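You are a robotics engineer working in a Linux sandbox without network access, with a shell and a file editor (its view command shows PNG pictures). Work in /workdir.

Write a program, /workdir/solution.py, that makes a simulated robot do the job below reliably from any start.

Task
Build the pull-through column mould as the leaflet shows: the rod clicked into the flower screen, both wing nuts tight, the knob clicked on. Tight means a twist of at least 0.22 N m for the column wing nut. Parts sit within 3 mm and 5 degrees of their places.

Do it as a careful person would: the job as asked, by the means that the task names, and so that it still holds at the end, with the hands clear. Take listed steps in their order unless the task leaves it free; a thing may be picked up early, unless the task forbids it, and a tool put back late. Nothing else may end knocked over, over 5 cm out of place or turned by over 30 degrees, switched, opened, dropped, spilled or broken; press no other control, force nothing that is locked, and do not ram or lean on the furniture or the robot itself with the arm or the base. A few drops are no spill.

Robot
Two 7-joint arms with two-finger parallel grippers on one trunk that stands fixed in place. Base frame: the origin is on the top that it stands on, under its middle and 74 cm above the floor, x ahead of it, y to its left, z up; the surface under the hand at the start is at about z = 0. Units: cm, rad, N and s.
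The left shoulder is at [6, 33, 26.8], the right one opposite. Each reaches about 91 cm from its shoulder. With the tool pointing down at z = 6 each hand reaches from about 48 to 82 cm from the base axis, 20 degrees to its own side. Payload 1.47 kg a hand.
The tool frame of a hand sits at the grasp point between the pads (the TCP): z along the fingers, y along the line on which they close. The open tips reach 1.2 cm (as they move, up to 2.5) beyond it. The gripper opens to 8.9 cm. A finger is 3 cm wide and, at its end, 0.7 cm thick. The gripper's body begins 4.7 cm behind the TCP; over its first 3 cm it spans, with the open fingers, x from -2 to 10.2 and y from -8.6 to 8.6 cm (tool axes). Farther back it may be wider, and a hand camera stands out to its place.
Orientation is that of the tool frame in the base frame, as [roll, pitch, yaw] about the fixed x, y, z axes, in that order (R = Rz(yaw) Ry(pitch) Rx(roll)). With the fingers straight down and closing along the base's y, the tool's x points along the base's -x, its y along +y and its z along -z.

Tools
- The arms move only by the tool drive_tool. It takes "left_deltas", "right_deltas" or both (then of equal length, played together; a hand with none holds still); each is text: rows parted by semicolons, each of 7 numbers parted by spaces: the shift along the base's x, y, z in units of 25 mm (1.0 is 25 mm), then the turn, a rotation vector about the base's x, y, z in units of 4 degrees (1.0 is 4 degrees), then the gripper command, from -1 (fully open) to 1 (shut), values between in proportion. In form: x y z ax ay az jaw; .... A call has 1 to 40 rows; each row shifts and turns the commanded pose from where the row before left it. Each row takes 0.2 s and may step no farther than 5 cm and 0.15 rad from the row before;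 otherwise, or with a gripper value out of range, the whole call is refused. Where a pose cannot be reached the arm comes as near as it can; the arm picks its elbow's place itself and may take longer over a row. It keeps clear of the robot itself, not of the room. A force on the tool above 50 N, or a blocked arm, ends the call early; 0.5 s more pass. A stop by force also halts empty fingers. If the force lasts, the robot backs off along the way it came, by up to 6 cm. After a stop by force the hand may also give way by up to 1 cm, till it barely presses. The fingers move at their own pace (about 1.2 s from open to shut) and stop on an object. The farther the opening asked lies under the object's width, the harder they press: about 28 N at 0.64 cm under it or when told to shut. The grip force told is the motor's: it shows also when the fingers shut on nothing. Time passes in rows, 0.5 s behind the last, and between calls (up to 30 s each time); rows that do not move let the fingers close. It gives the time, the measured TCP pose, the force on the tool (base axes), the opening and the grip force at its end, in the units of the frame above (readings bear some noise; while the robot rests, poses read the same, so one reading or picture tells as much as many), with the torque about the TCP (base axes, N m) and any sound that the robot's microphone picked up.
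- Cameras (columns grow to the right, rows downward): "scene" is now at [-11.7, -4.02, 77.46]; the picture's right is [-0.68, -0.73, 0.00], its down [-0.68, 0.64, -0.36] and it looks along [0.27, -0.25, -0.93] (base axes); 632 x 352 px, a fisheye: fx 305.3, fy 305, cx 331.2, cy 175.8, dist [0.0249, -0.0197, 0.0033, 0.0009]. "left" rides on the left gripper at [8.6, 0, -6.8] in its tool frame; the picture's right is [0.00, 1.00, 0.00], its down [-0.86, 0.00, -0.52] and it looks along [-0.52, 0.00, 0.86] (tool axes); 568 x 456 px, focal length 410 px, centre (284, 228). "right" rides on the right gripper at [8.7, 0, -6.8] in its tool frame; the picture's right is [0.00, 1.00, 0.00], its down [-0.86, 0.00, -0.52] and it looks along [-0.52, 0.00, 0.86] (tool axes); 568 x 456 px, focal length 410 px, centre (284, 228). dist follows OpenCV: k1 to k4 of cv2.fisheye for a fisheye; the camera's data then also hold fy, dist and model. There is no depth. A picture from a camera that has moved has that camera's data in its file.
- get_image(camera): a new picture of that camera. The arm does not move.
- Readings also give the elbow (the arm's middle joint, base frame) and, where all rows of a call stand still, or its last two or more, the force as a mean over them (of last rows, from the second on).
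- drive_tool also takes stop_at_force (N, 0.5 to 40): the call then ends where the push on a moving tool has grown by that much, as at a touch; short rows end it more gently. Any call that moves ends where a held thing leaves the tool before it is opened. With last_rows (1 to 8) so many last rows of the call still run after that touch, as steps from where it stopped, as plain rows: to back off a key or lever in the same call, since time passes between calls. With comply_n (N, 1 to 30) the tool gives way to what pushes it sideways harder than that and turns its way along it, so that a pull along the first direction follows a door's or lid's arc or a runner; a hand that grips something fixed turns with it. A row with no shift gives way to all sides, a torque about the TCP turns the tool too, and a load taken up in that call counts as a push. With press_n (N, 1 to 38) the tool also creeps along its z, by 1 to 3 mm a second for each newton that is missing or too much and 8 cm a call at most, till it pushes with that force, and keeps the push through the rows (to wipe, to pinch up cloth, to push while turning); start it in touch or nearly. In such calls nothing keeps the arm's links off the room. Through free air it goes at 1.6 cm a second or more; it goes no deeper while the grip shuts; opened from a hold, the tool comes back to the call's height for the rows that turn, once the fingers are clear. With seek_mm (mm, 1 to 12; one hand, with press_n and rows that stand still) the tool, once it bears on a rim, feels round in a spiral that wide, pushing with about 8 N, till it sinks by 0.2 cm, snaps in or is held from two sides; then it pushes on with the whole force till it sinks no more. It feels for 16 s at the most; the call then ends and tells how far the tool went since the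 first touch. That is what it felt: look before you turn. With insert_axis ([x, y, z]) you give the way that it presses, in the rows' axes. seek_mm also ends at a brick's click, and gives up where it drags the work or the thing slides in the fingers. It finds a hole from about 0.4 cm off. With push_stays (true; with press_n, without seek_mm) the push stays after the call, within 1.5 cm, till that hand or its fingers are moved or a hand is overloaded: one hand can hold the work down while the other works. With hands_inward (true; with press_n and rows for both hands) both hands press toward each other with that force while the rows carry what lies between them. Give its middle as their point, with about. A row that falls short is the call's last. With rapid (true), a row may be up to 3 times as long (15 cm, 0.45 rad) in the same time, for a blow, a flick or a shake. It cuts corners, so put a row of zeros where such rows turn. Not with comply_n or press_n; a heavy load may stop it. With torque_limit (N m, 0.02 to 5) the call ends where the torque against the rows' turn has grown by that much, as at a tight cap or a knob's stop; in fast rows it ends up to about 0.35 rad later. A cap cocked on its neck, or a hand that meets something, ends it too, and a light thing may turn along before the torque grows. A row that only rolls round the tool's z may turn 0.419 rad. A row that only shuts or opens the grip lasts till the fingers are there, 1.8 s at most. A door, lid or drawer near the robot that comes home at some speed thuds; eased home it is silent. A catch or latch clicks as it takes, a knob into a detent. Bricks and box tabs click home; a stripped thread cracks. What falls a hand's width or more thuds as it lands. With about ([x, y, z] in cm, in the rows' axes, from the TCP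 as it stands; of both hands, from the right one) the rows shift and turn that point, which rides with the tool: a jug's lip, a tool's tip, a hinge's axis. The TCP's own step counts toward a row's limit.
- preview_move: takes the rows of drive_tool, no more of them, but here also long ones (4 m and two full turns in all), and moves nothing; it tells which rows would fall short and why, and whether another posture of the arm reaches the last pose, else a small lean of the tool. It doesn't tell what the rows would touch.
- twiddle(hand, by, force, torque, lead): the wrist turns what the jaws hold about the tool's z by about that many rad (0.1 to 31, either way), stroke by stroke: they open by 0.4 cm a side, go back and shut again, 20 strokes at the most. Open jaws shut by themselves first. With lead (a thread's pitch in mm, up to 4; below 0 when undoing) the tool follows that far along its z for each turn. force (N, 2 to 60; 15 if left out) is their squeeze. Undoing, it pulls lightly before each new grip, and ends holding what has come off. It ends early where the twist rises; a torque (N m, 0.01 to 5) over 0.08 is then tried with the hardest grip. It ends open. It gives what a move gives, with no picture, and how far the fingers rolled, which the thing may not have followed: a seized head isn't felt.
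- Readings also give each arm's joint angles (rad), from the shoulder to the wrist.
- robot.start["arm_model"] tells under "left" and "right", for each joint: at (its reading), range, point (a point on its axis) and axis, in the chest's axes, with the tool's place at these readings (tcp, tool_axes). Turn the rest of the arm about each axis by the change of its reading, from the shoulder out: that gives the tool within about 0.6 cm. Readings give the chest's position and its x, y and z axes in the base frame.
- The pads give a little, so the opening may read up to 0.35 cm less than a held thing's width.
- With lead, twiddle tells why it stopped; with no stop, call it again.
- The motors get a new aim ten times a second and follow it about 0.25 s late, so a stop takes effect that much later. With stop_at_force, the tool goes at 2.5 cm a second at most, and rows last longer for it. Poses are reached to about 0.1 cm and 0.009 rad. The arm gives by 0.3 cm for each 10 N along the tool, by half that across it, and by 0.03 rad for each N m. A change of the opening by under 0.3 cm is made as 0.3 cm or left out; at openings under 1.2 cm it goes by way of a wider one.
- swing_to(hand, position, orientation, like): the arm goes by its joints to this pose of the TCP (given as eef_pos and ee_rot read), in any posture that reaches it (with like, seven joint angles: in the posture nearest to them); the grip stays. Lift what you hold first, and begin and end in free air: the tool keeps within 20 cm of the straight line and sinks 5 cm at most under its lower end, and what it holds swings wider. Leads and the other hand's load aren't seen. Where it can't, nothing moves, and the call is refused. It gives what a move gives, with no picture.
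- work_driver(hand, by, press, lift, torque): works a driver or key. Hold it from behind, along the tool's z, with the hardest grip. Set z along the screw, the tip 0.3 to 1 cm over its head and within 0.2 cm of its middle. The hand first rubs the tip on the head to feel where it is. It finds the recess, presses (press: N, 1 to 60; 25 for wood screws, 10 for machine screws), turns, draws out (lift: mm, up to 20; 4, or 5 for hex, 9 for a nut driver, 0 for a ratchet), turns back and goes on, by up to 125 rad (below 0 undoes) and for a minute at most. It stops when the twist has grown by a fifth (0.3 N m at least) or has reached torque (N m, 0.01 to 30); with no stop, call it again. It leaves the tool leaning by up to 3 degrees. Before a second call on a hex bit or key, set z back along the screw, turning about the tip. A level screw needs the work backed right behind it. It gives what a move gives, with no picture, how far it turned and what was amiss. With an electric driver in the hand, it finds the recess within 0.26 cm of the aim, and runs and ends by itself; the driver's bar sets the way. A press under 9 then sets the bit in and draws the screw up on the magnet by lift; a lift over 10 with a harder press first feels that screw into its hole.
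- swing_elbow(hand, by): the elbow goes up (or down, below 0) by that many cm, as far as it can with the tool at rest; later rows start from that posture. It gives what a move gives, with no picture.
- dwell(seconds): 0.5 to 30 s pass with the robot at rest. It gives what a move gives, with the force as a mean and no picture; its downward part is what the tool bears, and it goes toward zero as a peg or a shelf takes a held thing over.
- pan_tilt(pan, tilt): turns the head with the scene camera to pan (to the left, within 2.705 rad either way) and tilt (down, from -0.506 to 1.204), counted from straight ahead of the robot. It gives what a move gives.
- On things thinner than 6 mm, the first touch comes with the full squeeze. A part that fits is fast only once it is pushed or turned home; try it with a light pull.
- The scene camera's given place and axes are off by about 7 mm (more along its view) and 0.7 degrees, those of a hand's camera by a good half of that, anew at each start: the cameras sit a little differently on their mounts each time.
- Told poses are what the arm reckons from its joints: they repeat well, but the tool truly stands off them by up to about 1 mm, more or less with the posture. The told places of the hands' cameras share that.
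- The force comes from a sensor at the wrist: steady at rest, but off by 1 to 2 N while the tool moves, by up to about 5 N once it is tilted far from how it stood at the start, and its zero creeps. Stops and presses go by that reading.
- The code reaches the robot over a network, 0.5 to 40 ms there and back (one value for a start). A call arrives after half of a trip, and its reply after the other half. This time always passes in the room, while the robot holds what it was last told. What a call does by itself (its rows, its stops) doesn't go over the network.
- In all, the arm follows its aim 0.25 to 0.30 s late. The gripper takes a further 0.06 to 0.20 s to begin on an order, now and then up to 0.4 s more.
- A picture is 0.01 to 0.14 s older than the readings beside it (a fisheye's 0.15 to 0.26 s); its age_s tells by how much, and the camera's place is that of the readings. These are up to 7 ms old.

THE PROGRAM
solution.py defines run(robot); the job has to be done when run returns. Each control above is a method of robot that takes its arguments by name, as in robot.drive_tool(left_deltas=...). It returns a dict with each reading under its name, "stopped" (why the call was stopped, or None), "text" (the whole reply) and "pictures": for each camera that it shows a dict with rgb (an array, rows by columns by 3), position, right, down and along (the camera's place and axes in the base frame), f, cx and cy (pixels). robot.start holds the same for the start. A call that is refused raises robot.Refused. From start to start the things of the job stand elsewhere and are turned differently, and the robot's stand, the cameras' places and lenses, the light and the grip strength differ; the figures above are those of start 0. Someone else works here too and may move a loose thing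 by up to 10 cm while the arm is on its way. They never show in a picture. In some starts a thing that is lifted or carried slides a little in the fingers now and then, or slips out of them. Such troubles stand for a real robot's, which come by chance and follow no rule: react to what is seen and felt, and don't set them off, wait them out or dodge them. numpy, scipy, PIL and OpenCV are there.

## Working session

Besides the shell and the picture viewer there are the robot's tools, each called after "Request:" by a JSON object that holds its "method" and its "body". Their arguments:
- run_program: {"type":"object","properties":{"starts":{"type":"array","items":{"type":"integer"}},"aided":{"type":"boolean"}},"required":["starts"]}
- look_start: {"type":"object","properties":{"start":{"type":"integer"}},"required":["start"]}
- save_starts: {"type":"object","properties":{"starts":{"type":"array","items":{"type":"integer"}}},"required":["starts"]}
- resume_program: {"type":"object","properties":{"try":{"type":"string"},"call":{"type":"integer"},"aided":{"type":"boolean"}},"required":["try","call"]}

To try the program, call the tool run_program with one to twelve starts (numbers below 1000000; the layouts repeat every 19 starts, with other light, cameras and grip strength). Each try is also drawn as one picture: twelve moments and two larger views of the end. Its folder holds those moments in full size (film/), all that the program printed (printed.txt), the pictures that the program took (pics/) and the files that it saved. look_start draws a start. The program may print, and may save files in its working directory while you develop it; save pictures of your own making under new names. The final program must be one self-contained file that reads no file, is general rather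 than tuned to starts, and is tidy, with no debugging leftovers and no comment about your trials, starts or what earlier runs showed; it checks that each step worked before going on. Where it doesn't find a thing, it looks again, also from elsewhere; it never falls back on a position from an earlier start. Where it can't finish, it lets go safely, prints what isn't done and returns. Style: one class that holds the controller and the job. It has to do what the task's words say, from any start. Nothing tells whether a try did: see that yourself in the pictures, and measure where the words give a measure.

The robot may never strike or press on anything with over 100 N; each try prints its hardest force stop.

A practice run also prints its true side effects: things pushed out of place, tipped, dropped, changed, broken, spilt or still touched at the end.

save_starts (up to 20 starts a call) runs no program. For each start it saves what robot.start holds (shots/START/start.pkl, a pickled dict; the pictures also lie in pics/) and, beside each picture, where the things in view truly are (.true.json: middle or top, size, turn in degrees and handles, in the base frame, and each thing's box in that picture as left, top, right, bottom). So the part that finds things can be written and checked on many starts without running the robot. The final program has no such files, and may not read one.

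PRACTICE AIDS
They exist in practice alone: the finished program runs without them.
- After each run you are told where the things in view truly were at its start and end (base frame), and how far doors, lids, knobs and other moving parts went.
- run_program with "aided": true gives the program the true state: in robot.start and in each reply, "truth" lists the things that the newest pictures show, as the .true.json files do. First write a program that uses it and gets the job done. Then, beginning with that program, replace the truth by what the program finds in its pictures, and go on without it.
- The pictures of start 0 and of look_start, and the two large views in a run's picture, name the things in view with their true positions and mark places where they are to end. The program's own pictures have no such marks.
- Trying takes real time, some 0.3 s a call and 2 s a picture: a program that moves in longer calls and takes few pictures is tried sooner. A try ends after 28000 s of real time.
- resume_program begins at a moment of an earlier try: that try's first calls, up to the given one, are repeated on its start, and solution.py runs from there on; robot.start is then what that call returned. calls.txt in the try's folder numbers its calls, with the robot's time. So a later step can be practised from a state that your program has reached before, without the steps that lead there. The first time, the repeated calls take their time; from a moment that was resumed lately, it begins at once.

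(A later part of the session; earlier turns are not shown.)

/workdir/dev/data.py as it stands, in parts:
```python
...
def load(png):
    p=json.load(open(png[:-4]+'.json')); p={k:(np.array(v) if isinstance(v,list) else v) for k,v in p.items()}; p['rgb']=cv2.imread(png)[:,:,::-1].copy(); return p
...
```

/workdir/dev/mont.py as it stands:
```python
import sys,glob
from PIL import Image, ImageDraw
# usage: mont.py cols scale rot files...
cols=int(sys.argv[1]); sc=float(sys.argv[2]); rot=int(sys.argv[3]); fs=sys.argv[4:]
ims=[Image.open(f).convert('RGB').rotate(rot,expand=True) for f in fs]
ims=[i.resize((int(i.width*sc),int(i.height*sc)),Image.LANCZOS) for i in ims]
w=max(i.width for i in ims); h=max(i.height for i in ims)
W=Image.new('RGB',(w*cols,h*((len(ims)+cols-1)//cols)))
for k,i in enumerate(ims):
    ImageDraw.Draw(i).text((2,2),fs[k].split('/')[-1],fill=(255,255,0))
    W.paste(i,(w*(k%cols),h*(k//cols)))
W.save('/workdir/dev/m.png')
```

Request:
{"method": "run_program", "body": {"starts": [312,313,314,315,316,317,318,319,320,321,322,323]}}

```text
start 312: the program ran to its end; ended at 773 s after 598 calls; force stops 0; side effects: none; picture: runs/065_start312/film.png
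truly, at the start (base frame, cm): column mould base middle [34.0, -26.9, 8.5], turned -108.0 degrees; silicone end plug middle [9.8, -11.2, 1.0], turned 79.0 degrees; flower screen middle [13.7, -25.2, 1.1], turned -65.0 degrees; mould tube middle [30.2, 3.7, 6.0], turned 36.0 degrees; guide bar middle [46.1, -37.6, 0.6], turned 98.0 degrees; pull rod middle [42.7, -10.4, 9.0], turned -97.0 degrees; pull knob middle [16.5, -17.6, 1.4], turned 12.0 degrees; column wing nut middle [23.1, -31.5, 1.0], turned -96.0 degrees; column wing nut middle [32.2, -40.5, 1.0], turned 16.0 degrees; rod rest middle [42.7, -10.4, 1.8], turned -97.0 degrees; column mould leaflet middle [59.8, -25.2, 13.3], turned -91.0 degrees; soap stamp leaflet middle [51.7, 28.5, 13.3], turned -90.0 degrees; letter e block middle [24.8, 17.0, 1.2], turned -90.0 degrees
truly, at the end (base frame, cm): column mould base middle [33.8, -26.9, 8.5], turned -110.0 degrees; silicone end plug middle [33.8, -26.8, 2.4], turned 44.0 degrees; flower screen middle [33.8, -26.8, 4.2], turned -129.0 degrees; mould tube middle [33.8, -26.9, 7.8], turned 31.0 degrees; guide bar middle [33.8, -26.8, 14.4], turned -110.0 degrees; pull rod middle [33.8, -26.8, 12.3], turned -119.0 degrees; pull knob middle [33.8, -26.8, 20.8], turned -37.0 degrees; column wing nut middle [35.8, -21.2, 16.0], turned 125.0 degrees; column wing nut middle [31.8, -32.5, 16.0], turned -84.0 degrees; column mould leaflet middle [59.8, -25.2, 13.3], turned -91.0 degrees; blender stand base middle [31.8, 89.7, 1.5], turned -90.0 degrees; rod rest middle [42.7, -10.4, 1.8], turned -97.0 degrees; stand blender shaft middle [21.8, 110.0, 9.0], turned -90.0 degrees
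The mould is built.

start 313: the program ran to its end; ended at 761 s after 583 calls; force stops 0; side effects: none; picture: runs/065_start313/film.png
truly, at the start (base frame, cm): column mould base middle [19.9, -8.6, 8.5], turned -100.0 degrees; silicone end plug middle [35.4, -21.9, 1.0], turned -57.0 degrees; flower screen middle [44.8, -29.6, 1.1], turned -70.0 degrees; mould tube middle [36.8, 15.3, 6.0], turned 87.0 degrees; guide bar middle [29.5, -30.4, 0.6], turned -172.0 degrees; pull rod middle [45.1, 0.5, 9.0], turned -103.0 degrees; pull knob middle [46.4, -11.6, 1.4], turned 79.0 degrees; column wing nut middle [44.8, -5.2, 1.0], turned -16.0 degrees; rod rest middle [45.1, 0.5, 1.8], turned -103.0 degrees; column mould leaflet middle [63.8, -13.1, 13.3], turned -89.0 degrees; letter i block middle [29.8, 26.5, 1.2], turned -90.0 degrees; letter k block middle [23.3, 26.5, 1.2], turned 90.0 degrees; letter e block middle [29.8, 32.0, 1.2], turned -90.0 degrees
truly, at the end (base frame, cm): column mould base middle [19.9, -8.6, 8.5], turned -101.0 degrees; silicone end plug middle [19.9, -8.6, 2.4], turned 39.0 degrees; flower screen middle [19.9, -8.7, 4.2], turned 25.0 degrees; mould tube middle [19.9, -8.7, 7.8], turned 121.0 degrees; guide bar middle [19.9, -8.6, 14.4], turned -102.0 degrees; pull rod middle [19.9, -8.7, 12.3], turned -83.0 degrees; pull knob middle [19.9, -8.7, 20.8], turned 83.0 degrees; column wing nut middle [18.7, -14.5, 16.0], turned 150.0 degrees; column wing nut middle [21.0, -2.7, 16.0], turned -16.0 degrees; holder arm middle [35.3, 83.3, 0.7], turned 180.0 degrees; kaolin dose jar middle [36.3, 71.5, 2.8], turned -90.0 degrees
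The mould is built.

start 314: the program ran to its end; ended at 847 s after 644 calls; force stops 0; side effects: none; picture: runs/065_start314/film.png
truly, at the start (base frame, cm): column mould base middle [33.2, -33.9, 8.5], turned -81.0 degrees; silicone end plug middle [25.8, -4.3, 1.0], turned 100.0 degrees; flower screen middle [51.7, -4.6, 1.1], turned -75.0 degrees; mould tube middle [37.9, -16.2, 6.0], turned -31.0 degrees; guide bar middle [13.3, -52.9, 0.6], turned 29.0 degrees; pull rod middle [47.1, -13.6, 9.0], turned -75.0 degrees; pull knob middle [24.9, -50.8, 1.4], turned -23.0 degrees; column wing nut middle [19.8, -33.8, 1.0], turned -173.0 degrees; rod rest middle [47.1, -13.6, 1.8], turned -75.0 degrees; letter i block middle [29.8, 6.5, 1.2], turned -90.0 degrees; letter e block middle [29.8, 12.0, 1.2], turned -90.0 degrees; letter k block middle [23.3, 6.5, 1.2], turned 90.0 degrees; letter o block middle [23.3, 12.0, 1.2], turned -90.0 degrees; soap stamp leaflet middle [56.7, 23.5, 13.3], turned -90.0 degrees; column mould leaflet middle [62.6, -31.8, 13.3], turned -93.0 degrees; stamp holder middle [26.8, 23.5, 1.8], turned -90.0 degrees
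truly, at the end (base frame, cm): column mould base middle [33.1, -34.0, 8.5], turned -84.0 degrees; silicone end plug middle [33.1, -34.0, 2.4], turned -13.0 degrees; flower screen middle [33.0, -33.9, 4.2], turned -143.0 degrees; mould tube middle [33.1, -34.0, 7.8], turned -129.0 degrees; guide bar middle [33.1, -33.9, 14.4], turned 96.0 degrees; pull rod middle [33.0, -33.9, 12.3], turned -113.0 degrees; pull knob middle [33.0, -33.9, 20.8], turned 13.0 degrees; column wing nut middle [32.4, -28.0, 16.0], turned -74.0 degrees; column wing nut middle [33.8, -39.9, 16.0], turned -89.0 degrees; column mould leaflet middle [62.6, -31.8, 13.3], turned -93.0 degrees; blender stand base middle [36.8, 84.8, 1.5], turned -90.0 degrees; rod rest middle [47.1, -13.6, 1.8], turned -75.0 degrees
The mould is built.

start 315: the program ran to its end; ended at 728 s after 567 calls; force stops 0; side effects: none; picture: runs/065_start315/film.png
truly, at the start (base frame, cm): column mould base middle [30.4, -7.0, 8.5], turned 177.0 degrees; silicone end plug middle [28.8, 18.6, 1.0], turned 90.0 degrees; flower screen middle [19.0, 10.9, 1.1], turned -81.0 degrees; mould tube middle [49.2, -9.6, 6.0], turned -78.0 degrees; guide bar middle [30.0, -21.1, 0.6], turned 48.0 degrees; pull rod middle [34.0, 7.7, 9.0], turned -125.0 degrees; pull knob middle [43.2, -28.0, 1.4], turned 73.0 degrees; column wing nut middle [39.8, -21.4, 1.0], turned 51.0 degrees; column wing nut middle [50.2, -20.8, 1.0], turned -64.0 degrees; rod rest middle [34.0, 7.7, 1.8], turned -125.0 degrees; column mould leaflet middle [64.2, -10.0, 13.3], turned -90.0 degrees; letter k block middle [23.3, 26.5, 1.2], turned 90.0 degrees; letter e block middle [29.8, 32.0, 1.2], turned -90.0 degrees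; letter o block middle [23.3, 32.0, 1.2], turned -90.0 degrees; soap stamp leaflet middle [56.7, 43.5, 13.3], turned -90.0 degrees
truly, at the end (base frame, cm): column mould base middle [30.4, -6.9, 8.5], turned 174.0 degrees; silicone end plug middle [30.4, -6.9, 2.4], turned -8.0 degrees; flower screen middle [30.4, -6.9, 4.2], turned -133.0 degrees; mould tube middle [30.4, -6.9, 7.8], turned -114.0 degrees; guide bar middle [30.4, -6.9, 14.4], turned -6.0 degrees; pull rod middle [30.4, -6.9, 12.3], turned -148.0 degrees; pull knob middle [30.4, -6.9, 20.8], turned 112.0 degrees; column wing nut middle [24.5, -6.3, 16.0], turned -24.0 degrees; column wing nut middle [36.4, -7.5, 16.0], turned -57.0 degrees; rod rest middle [34.0, 7.7, 1.8], turned -125.0 degrees; kaolin dose jar middle [36.3, 71.5, 2.8], turned -90.0 degrees; column mould leaflet middle [64.2, -10.0, 13.3], turned -90.0 degrees
The mould is built.

start 316: the program ran to its end; ended at 712 s after 550 calls; force stops 0; side effects: none; picture: runs/065_start316/film.png
truly, at the start (base frame, cm): column mould base middle [37.2, -27.3, 8.5], turned -141.0 degrees; silicone end plug middle [18.6, -14.2, 1.0], turned 10.0 degrees; flower screen middle [20.2, 4.7, 1.1], turned -68.0 degrees; mould tube middle [43.5, -3.4, 6.0], turned 85.0 degrees; guide bar middle [21.8, -28.1, 0.6], turned -78.0 degrees; pull rod middle [33.8, -10.0, 9.0], turned -116.0 degrees; pull knob middle [45.4, -14.9, 1.4], turned 163.0 degrees; column wing nut middle [37.8, -43.8, 1.0], turned 51.0 degrees; rod rest middle [33.8, -10.0, 1.8], turned -116.0 degrees; column mould leaflet middle [64.2, -20.9, 13.3], turned -88.0 degrees; letter k block middle [23.3, 16.5, 1.2], turned 90.0 degrees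; letter e block middle [29.8, 22.0, 1.2], turned -90.0 degrees; letter o block middle [23.3, 22.0, 1.2], turned -90.0 degrees
truly, at the end (base frame, cm): column mould base middle [37.3, -27.5, 8.5], turned -145.0 degrees; silicone end plug middle [37.3, -27.5, 2.4], turned 15.0 degrees; flower screen middle [37.2, -27.5, 4.2], turned -138.0 degrees; mould tube middle [37.2, -27.5, 7.8], turned 75.0 degrees; guide bar middle [37.3, -27.6, 14.4], turned -145.0 degrees; pull rod middle [37.2, -27.5, 12.3], turned -158.0 degrees; pull knob middle [37.2, -27.5, 20.8], turned 122.0 degrees; column wing nut middle [42.2, -24.1, 16.0], turned -69.0 degrees; column wing nut middle [32.4, -30.9, 16.0], turned -70.0 degrees; column mould leaflet middle [64.2, -20.9, 13.3], turned -88.0 degrees; rod rest middle [33.8, -10.1, 1.8], turned -116.0 degrees; holder arm middle [35.3, 73.3, 0.7], turned 180.0 degrees; blender stand base middle [36.8, 94.7, 1.5], turned -90.0 degrees
The mould is built.

start 317: the program ran to its end; ended at 761 s after 581 calls; force stops 0; side effects: none; picture: runs/065_start317/film.png
truly, at the start (base frame, cm): column mould base middle [34.3, -7.4, 8.5], turned -5.0 degrees; silicone end plug middle [18.1, 1.6, 1.0], turned -73.0 degrees; flower screen middle [33.7, -26.7, 1.1], turned -29.0 degrees; mould tube middle [19.5, 16.2, 6.0], turned 159.0 degrees; guide bar middle [40.3, -22.3, 0.6], turned 91.0 degrees; pull rod middle [38.6, 8.4, 9.0], turned -78.0 degrees; pull knob middle [15.6, -13.1, 1.4], turned -141.0 degrees; column wing nut middle [44.7, -34.8, 1.0], turned 119.0 degrees; column wing nut middle [45.8, -24.6, 1.0], turned -172.0 degrees; column mould leaflet middle [59.2, -10.0, 13.3], turned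 -90.0 degrees; rod rest middle [38.6, 8.4, 1.8], turned -78.0 degrees; soap stamp leaflet middle [51.7, 43.5, 13.3], turned -90.0 degrees
truly, at the end (base frame, cm): column mould base middle [34.5, -7.9, 8.5], turned -10.0 degrees; silicone end plug middle [34.5, -7.9, 2.4], turned -143.0 degrees; flower screen middle [34.5, -7.9, 4.2], turned -85.0 degrees; mould tube middle [34.5, -7.9, 7.8], turned 88.0 degrees; guide bar middle [34.5, -7.9, 14.4], turned 169.0 degrees; pull rod middle [34.5, -7.9, 12.3], turned -89.0 degrees; pull knob middle [34.5, -7.9, 20.8], turned -166.0 degrees; column wing nut middle [28.6, -6.8, 16.0], turned 155.0 degrees; column wing nut middle [40.4, -9.0, 16.0], turned 122.0 degrees; column mould leaflet middle [59.2, -10.0, 13.3], turned -90.0 degrees; rod rest middle [38.6, 8.4, 1.8], turned -78.0 degrees
The mould is built.

start 318: the program ran to its end; ended at 966 s after 708 calls; force stops 0; side effects: none; picture: runs/065_start318/film.png
truly, at the start (base frame, cm): column mould base middle [16.7, -8.4, 8.5], turned -153.0 degrees; silicone end plug middle [19.2, 9.8, 1.0], turned 56.0 degrees; flower screen middle [34.6, 12.4, 1.1], turned -66.0 degrees; mould tube middle [35.1, -0.2, 6.0], turned -136.0 degrees; guide bar middle [20.6, -23.3, 0.6], turned 176.0 degrees; pull rod middle [44.2, -3.9, 9.0], turned -78.0 degrees; pull knob middle [39.2, -14.3, 1.4], turned 18.0 degrees; column wing nut middle [42.4, -20.1, 1.0], turned 47.0 degrees; column wing nut middle [24.4, -32.3, 1.0], turned 49.0 degrees; rod rest middle [44.2, -3.9, 1.8], turned -78.0 degrees; column mould leaflet middle [59.7, -15.1, 13.3], turned -89.0 degrees; letter i block middle [24.8, 21.5, 1.2], turned -90.0 degrees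; soap stamp leaflet middle [51.7, 38.5, 13.3], turned -90.0 degrees
truly, at the end (base frame, cm): column mould base middle [16.2, -7.9, 8.5], turned -163.0 degrees; silicone end plug middle [16.2, -7.9, 2.4], turned 131.0 degrees; flower screen middle [16.2, -7.8, 4.2], turned -171.0 degrees; mould tube middle [16.2, -7.9, 7.8], turned 120.0 degrees; guide bar middle [16.2, -7.9, 14.4], turned -164.0 degrees; pull rod middle [16.2, -7.8, 12.3], turned -129.0 degrees; pull knob middle [16.2, -7.8, 20.8], turned 4.0 degrees; column wing nut middle [22.0, -6.2, 16.0], turned 29.0 degrees; column wing nut middle [10.5, -9.6, 16.0], turned -2.0 degrees
The mould is built.

start 319: the program ran to its end; ended at 731 s after 567 calls; force stops 0; side effects: none; picture: runs/065_start319/film.png
truly, at the start (base frame, cm): column mould base middle [38.0, -18.7, 8.5], turned -82.0 degrees; silicone end plug middle [23.6, 4.6, 1.0], turned 120.0 degrees; flower screen middle [44.2, 5.2, 1.1], turned -6.0 degrees; mould tube middle [35.0, 2.3, 6.0], turned -127.0 degrees; guide bar middle [23.1, -14.9, 0.6], turned -87.0 degrees; pull rod middle [44.5, -4.2, 9.0], turned -72.0 degrees; pull knob middle [43.1, -48.2, 1.4], turned 60.0 degrees; column wing nut middle [27.3, -40.3, 1.0], turned -161.0 degrees; column wing nut middle [48.0, -32.3, 1.0], turned 96.0 degrees; rod rest middle [44.5, -4.2, 1.8], turned -72.0 degrees; column mould leaflet middle [63.6, -23.1, 13.3], turned -86.0 degrees; letter e block middle [29.8, 22.0, 1.2], turned -90.0 degrees; letter k block middle [23.3, 16.5, 1.2], turned 90.0 degrees; letter o block middle [23.3, 22.0, 1.2], turned -90.0 degrees; soap stamp leaflet middle [56.7, 33.5, 13.3], turned -90.0 degrees
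truly, at the end (base frame, cm): column mould base middle [37.6, -18.9, 8.5], turned -88.0 degrees; silicone end plug middle [37.6, -18.9, 2.4], turned 17.0 degrees; flower screen middle [37.6, -18.9, 4.2], turned 86.0 degrees; mould tube middle [37.6, -18.9, 7.8], turned -94.0 degrees; guide bar middle [37.6, -18.9, 14.4], turned -88.0 degrees; pull rod middle [37.6, -18.9, 12.3], turned -85.0 degrees; pull knob middle [37.6, -18.9, 20.8], turned 93.0 degrees; column wing nut middle [37.9, -24.9, 16.0], turned 121.0 degrees; column wing nut middle [37.4, -12.9, 16.0], turned 138.0 degrees; column mould leaflet middle [63.6, -23.1, 13.3], turned -86.0 degrees; rod rest middle [44.5, -4.2, 1.8], turned -72.0 degrees; holder arm middle [35.3, 73.3, 0.7], turned 180.0 degrees; blender stand base middle [36.8, 94.7, 1.5], turned -90.0 degrees
The mould is built.

start 320: the program ran to its end; ended at 706 s after 540 calls; force stops 0; side effects: none; picture: runs/065_start320/film.png
truly, at the start (base frame, cm): column mould base middle [36.1, -9.3, 8.5], turned 2.0 degrees; silicone end plug middle [21.1, -0.6, 1.0], turned -124.0 degrees; flower screen middle [35.3, 4.7, 1.1], turned 48.0 degrees; mould tube middle [42.0, 15.4, 6.0], turned 159.0 degrees; guide bar middle [55.6, -31.4, 0.6], turned 10.0 degrees; pull rod middle [45.7, 2.1, 9.0], turned -100.0 degrees; pull knob middle [43.2, -19.5, 1.4], turned 83.0 degrees; column wing nut middle [18.8, -15.7, 1.0], turned -118.0 degrees; column mould leaflet middle [61.5, -5.2, 13.3], turned -91.0 degrees; rod rest middle [45.7, 2.1, 1.8], turned -100.0 degrees; letter i block middle [29.8, 26.5, 1.2], turned -90.0 degrees
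truly, at the end (base frame, cm): column mould base middle [36.3, -9.9, 8.5], turned -6.0 degrees; silicone end plug middle [36.3, -9.9, 2.4], turned 140.0 degrees; flower screen middle [36.3, -9.9, 4.2], turned -3.0 degrees; mould tube middle [36.3, -9.9, 7.8], turned 109.0 degrees; guide bar middle [36.3, -9.9, 14.4], turned -6.0 degrees; pull rod middle [36.3, -9.9, 12.3], turned -120.0 degrees; pull knob middle [36.3, -9.9, 20.8], turned -178.0 degrees; column wing nut middle [42.3, -10.5, 16.0], turned 126.0 degrees; column wing nut middle [30.3, -9.4, 16.0], turned -36.0 degrees; column mould leaflet middle [61.5, -5.2, 13.3], turned -91.0 degrees; rod rest middle [45.7, 2.1, 1.8], turned -100.0 degrees; holder arm middle [35.3, 83.3, 0.7], turned 180.0 degrees; kaolin dose jar middle [36.3, 71.5, 2.8], turned -90.0 degrees
The mould is built.

start 321: the program ran to its end; ended at 882 s after 689 calls; force stops 0; side effects: none; picture: runs/065_start321/film.png
truly, at the start (base frame, cm): column mould base middle [43.8, -33.5, 8.5], turned -79.0 degrees; silicone end plug middle [35.6, 7.2, 1.0], turned 145.0 degrees; flower screen middle [47.8, -3.2, 1.1], turned -160.0 degrees; mould tube middle [28.9, -5.1, 6.0], turned -137.0 degrees; guide bar middle [27.8, -22.2, 0.6], turned 177.0 degrees; pull rod middle [41.4, -12.5, 9.0], turned -80.0 degrees; pull knob middle [14.6, -24.5, 1.4], turned 73.0 degrees; column wing nut middle [20.1, -14.0, 1.0], turned 111.0 degrees; rod rest middle [41.4, -12.5, 1.8], turned -80.0 degrees; column mould leaflet middle [64.2, -20.0, 13.3], turned -90.0 degrees; letter i block middle [29.8, 16.5, 1.2], turned -90.0 degrees; letter k block middle [23.3, 16.5, 1.2], turned 90.0 degrees; letter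 e block middle [29.8, 22.0, 1.2], turned -90.0 degrees; letter o block middle [23.3, 22.0, 1.2], turned -90.0 degrees
truly, at the end (base frame, cm): column mould base middle [43.0, -33.8, 8.5], turned -89.0 degrees; silicone end plug middle [43.0, -33.8, 2.4], turned 27.0 degrees; flower screen middle [43.0, -33.8, 4.2], turned 97.0 degrees; mould tube middle [43.0, -33.8, 7.8], turned 104.0 degrees; guide bar middle [43.0, -33.8, 14.4], turned 91.0 degrees; pull rod middle [43.0, -33.8, 12.3], turned -122.0 degrees; pull knob middle [43.0, -33.8, 20.8], turned 29.0 degrees; column wing nut middle [42.9, -27.8, 16.0], turned -154.0 degrees; column wing nut middle [43.1, -39.8, 16.0], turned -91.0 degrees; column mould leaflet middle [64.2, -20.0, 13.3], turned -90.0 degrees; rod rest middle [41.4, -12.5, 1.8], turned -80.0 degrees; holder arm middle [35.3, 73.3, 0.7], turned -180.0 degrees; blender stand base middle [36.8, 94.8, 1.5], turned -90.0 degrees
The mould is built.

start 322: the program ran to its end; ended at 848 s after 629 calls; force stops 0; side effects: none; picture: runs/065_start322/film.png
truly, at the start (base frame, cm): column mould base middle [15.3, 1.2, 8.5], turned 3.0 degrees; silicone end plug middle [16.7, -15.0, 1.0], turned -30.0 degrees; flower screen middle [13.5, 11.3, 1.1], turned 156.0 degrees; mould tube middle [39.4, 6.6, 6.0], turned -106.0 degrees; guide bar middle [35.3, -32.2, 0.6], turned -159.0 degrees; pull rod middle [28.3, -8.8, 9.0], turned -79.0 degrees; pull knob middle [14.7, -24.0, 1.4], turned 90.0 degrees; column wing nut middle [41.5, -21.0, 1.0], turned -48.0 degrees; column wing nut middle [36.1, -24.7, 1.0], turned -34.0 degrees; column mould leaflet middle [57.4, -15.5, 13.3], turned -93.0 degrees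; rod rest middle [28.3, -8.8, 1.8], turned -79.0 degrees; letter i block middle [24.8, 26.5, 1.2], turned -90.0 degrees
truly, at the end (base frame, cm): column mould base middle [15.3, 1.1, 8.5], turned 0.0 degrees; mould tube middle [15.3, 1.0, 7.8], turned 14.0 degrees; guide bar middle [15.4, 1.1, 14.4], turned -180.0 degrees; pull rod middle [15.4, 1.0, 12.3], turned -49.0 degrees; pull knob middle [15.4, 1.0, 20.8], turned 121.0 degrees; column wing nut middle [21.3, 1.1, 16.0], turned 150.0 degrees; column wing nut middle [9.3, 1.0, 16.0], turned 115.0 degrees; rod rest middle [28.3, -8.8, 1.8], turned -79.0 degrees; letter k block middle [18.3, 26.5, 1.2], turned 90.0 degrees
The mould is built.

start 323: the program ran to its end; ended at 999 s after 739 calls; force stops 0; side effects: none; picture: runs/065_start323/film.png
truly, at the start (base frame, cm): column mould base middle [38.9, -21.7, 8.5], turned -66.0 degrees; silicone end plug middle [14.7, -19.4, 1.0], turned 129.0 degrees; flower screen middle [24.1, -10.0, 1.1], turned 160.0 degrees; mould tube middle [38.2, 9.7, 6.0], turned -138.0 degrees; guide bar middle [39.7, -39.1, 0.6], turned -5.0 degrees; pull rod middle [38.5, -3.7, 9.0], turned -62.0 degrees; pull knob middle [50.2, -24.6, 1.4], turned -151.0 degrees; column wing nut middle [19.4, -32.5, 1.0], turned -132.0 degrees; rod rest middle [38.5, -3.7, 1.8], turned -62.0 degrees; column mould leaflet middle [63.2, -25.3, 13.3], turned -90.0 degrees; letter k block middle [23.3, 16.5, 1.2], turned 90.0 degrees; letter e block middle [29.8, 22.0, 1.2], turned -90.0 degrees
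truly, at the end (base frame, cm): column mould base middle [39.0, -21.6, 8.5], turned -69.0 degrees; silicone end plug middle [38.9, -21.6, 2.4], turned 165.0 degrees; flower screen middle [39.0, -21.6, 4.2], turned 121.0 degrees; mould tube middle [39.0, -21.6, 7.8], turned -176.0 degrees; guide bar middle [38.9, -21.6, 14.4], turned -69.0 degrees; pull rod middle [39.0, -21.6, 12.3], turned -100.0 degrees; pull knob middle [39.0, -21.6, 20.8], turned 5.0 degrees; column wing nut middle [36.8, -16.0, 16.0], turned 121.0 degrees; column wing nut middle [41.2, -27.2, 16.0], turned 107.0 degrees; column mould leaflet middle [63.2, -25.3, 13.3], turned -90.0 degrees; rod rest middle [38.5, -3.7, 1.8], turned -62.0 degrees; holder arm middle [35.3, 73.3, 0.7], turned 180.0 degrees; blender stand base middle [36.8, 94.7, 1.5], turned -90.0 degrees
Trying again: the right hand did not get to [ 18.5 -39.3   6.8].
The mould is built.
```

```bash
cd /workdir; cmp solution.py runs/065_start322/solution.py && echo "solution.py = tested file"; python3 - <<'E'
import glob,os
def pics(r): return sorted([f for f in glob.glob(f'runs/{r}/pics/*.png') if not os.path.basename(f).startswith('000_')],key=lambda f:int(os.path.basename(f).split('_')[0]))
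import json
a=pics('065_start322')
near=[f for f in a if abs(json.load(open(f[:-4]+'.json'))['position'][0]-15.3)<14 and abs(json.load(open(f[:-4]+'.json'))['position'][1]-1.1)<14]
sel=[near[int(len(near)*k)] for k in (0.5,0.72,0.86)]+[a[-1]]
print(sel); os.system('python3 dev/mont.py 4 0.7 0 '+' '.join(sel))
E
grep -v -E "s (drive_tool|get_image|preview_move|swing_to|swing_elbow)$" runs/065_start323/calls.txt | head; grep -v -E "s (drive_tool|get_image|preview_move|swing_to|swing_elbow)$" runs/062_start307/calls.txt | head -2
```

```text
solution.py = tested file
['runs/065_start322/pics/220_right.png', 'runs/065_start322/pics/345_right.png', 'runs/065_start322/pics/520_right.png', 'runs/065_start322/pics/680_right.png']
```

View /workdir/dev/m.png

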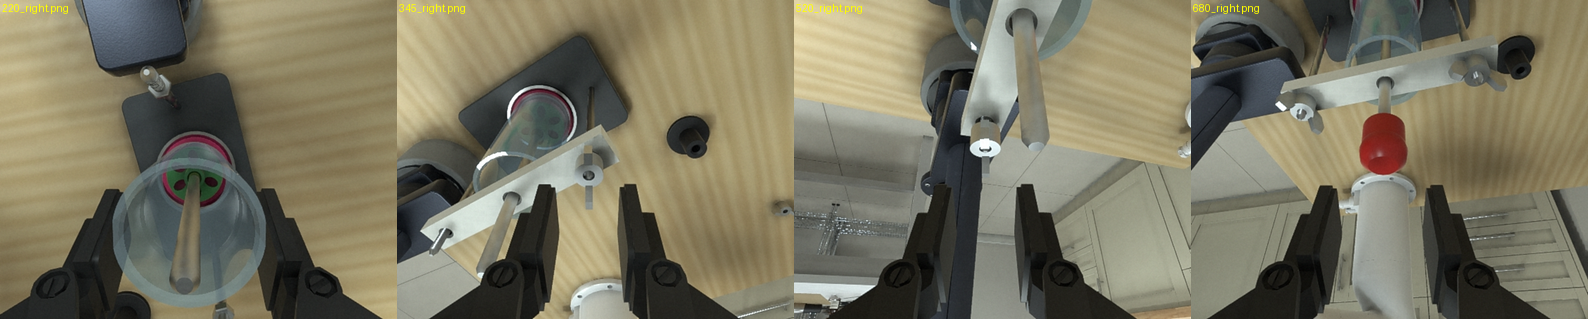

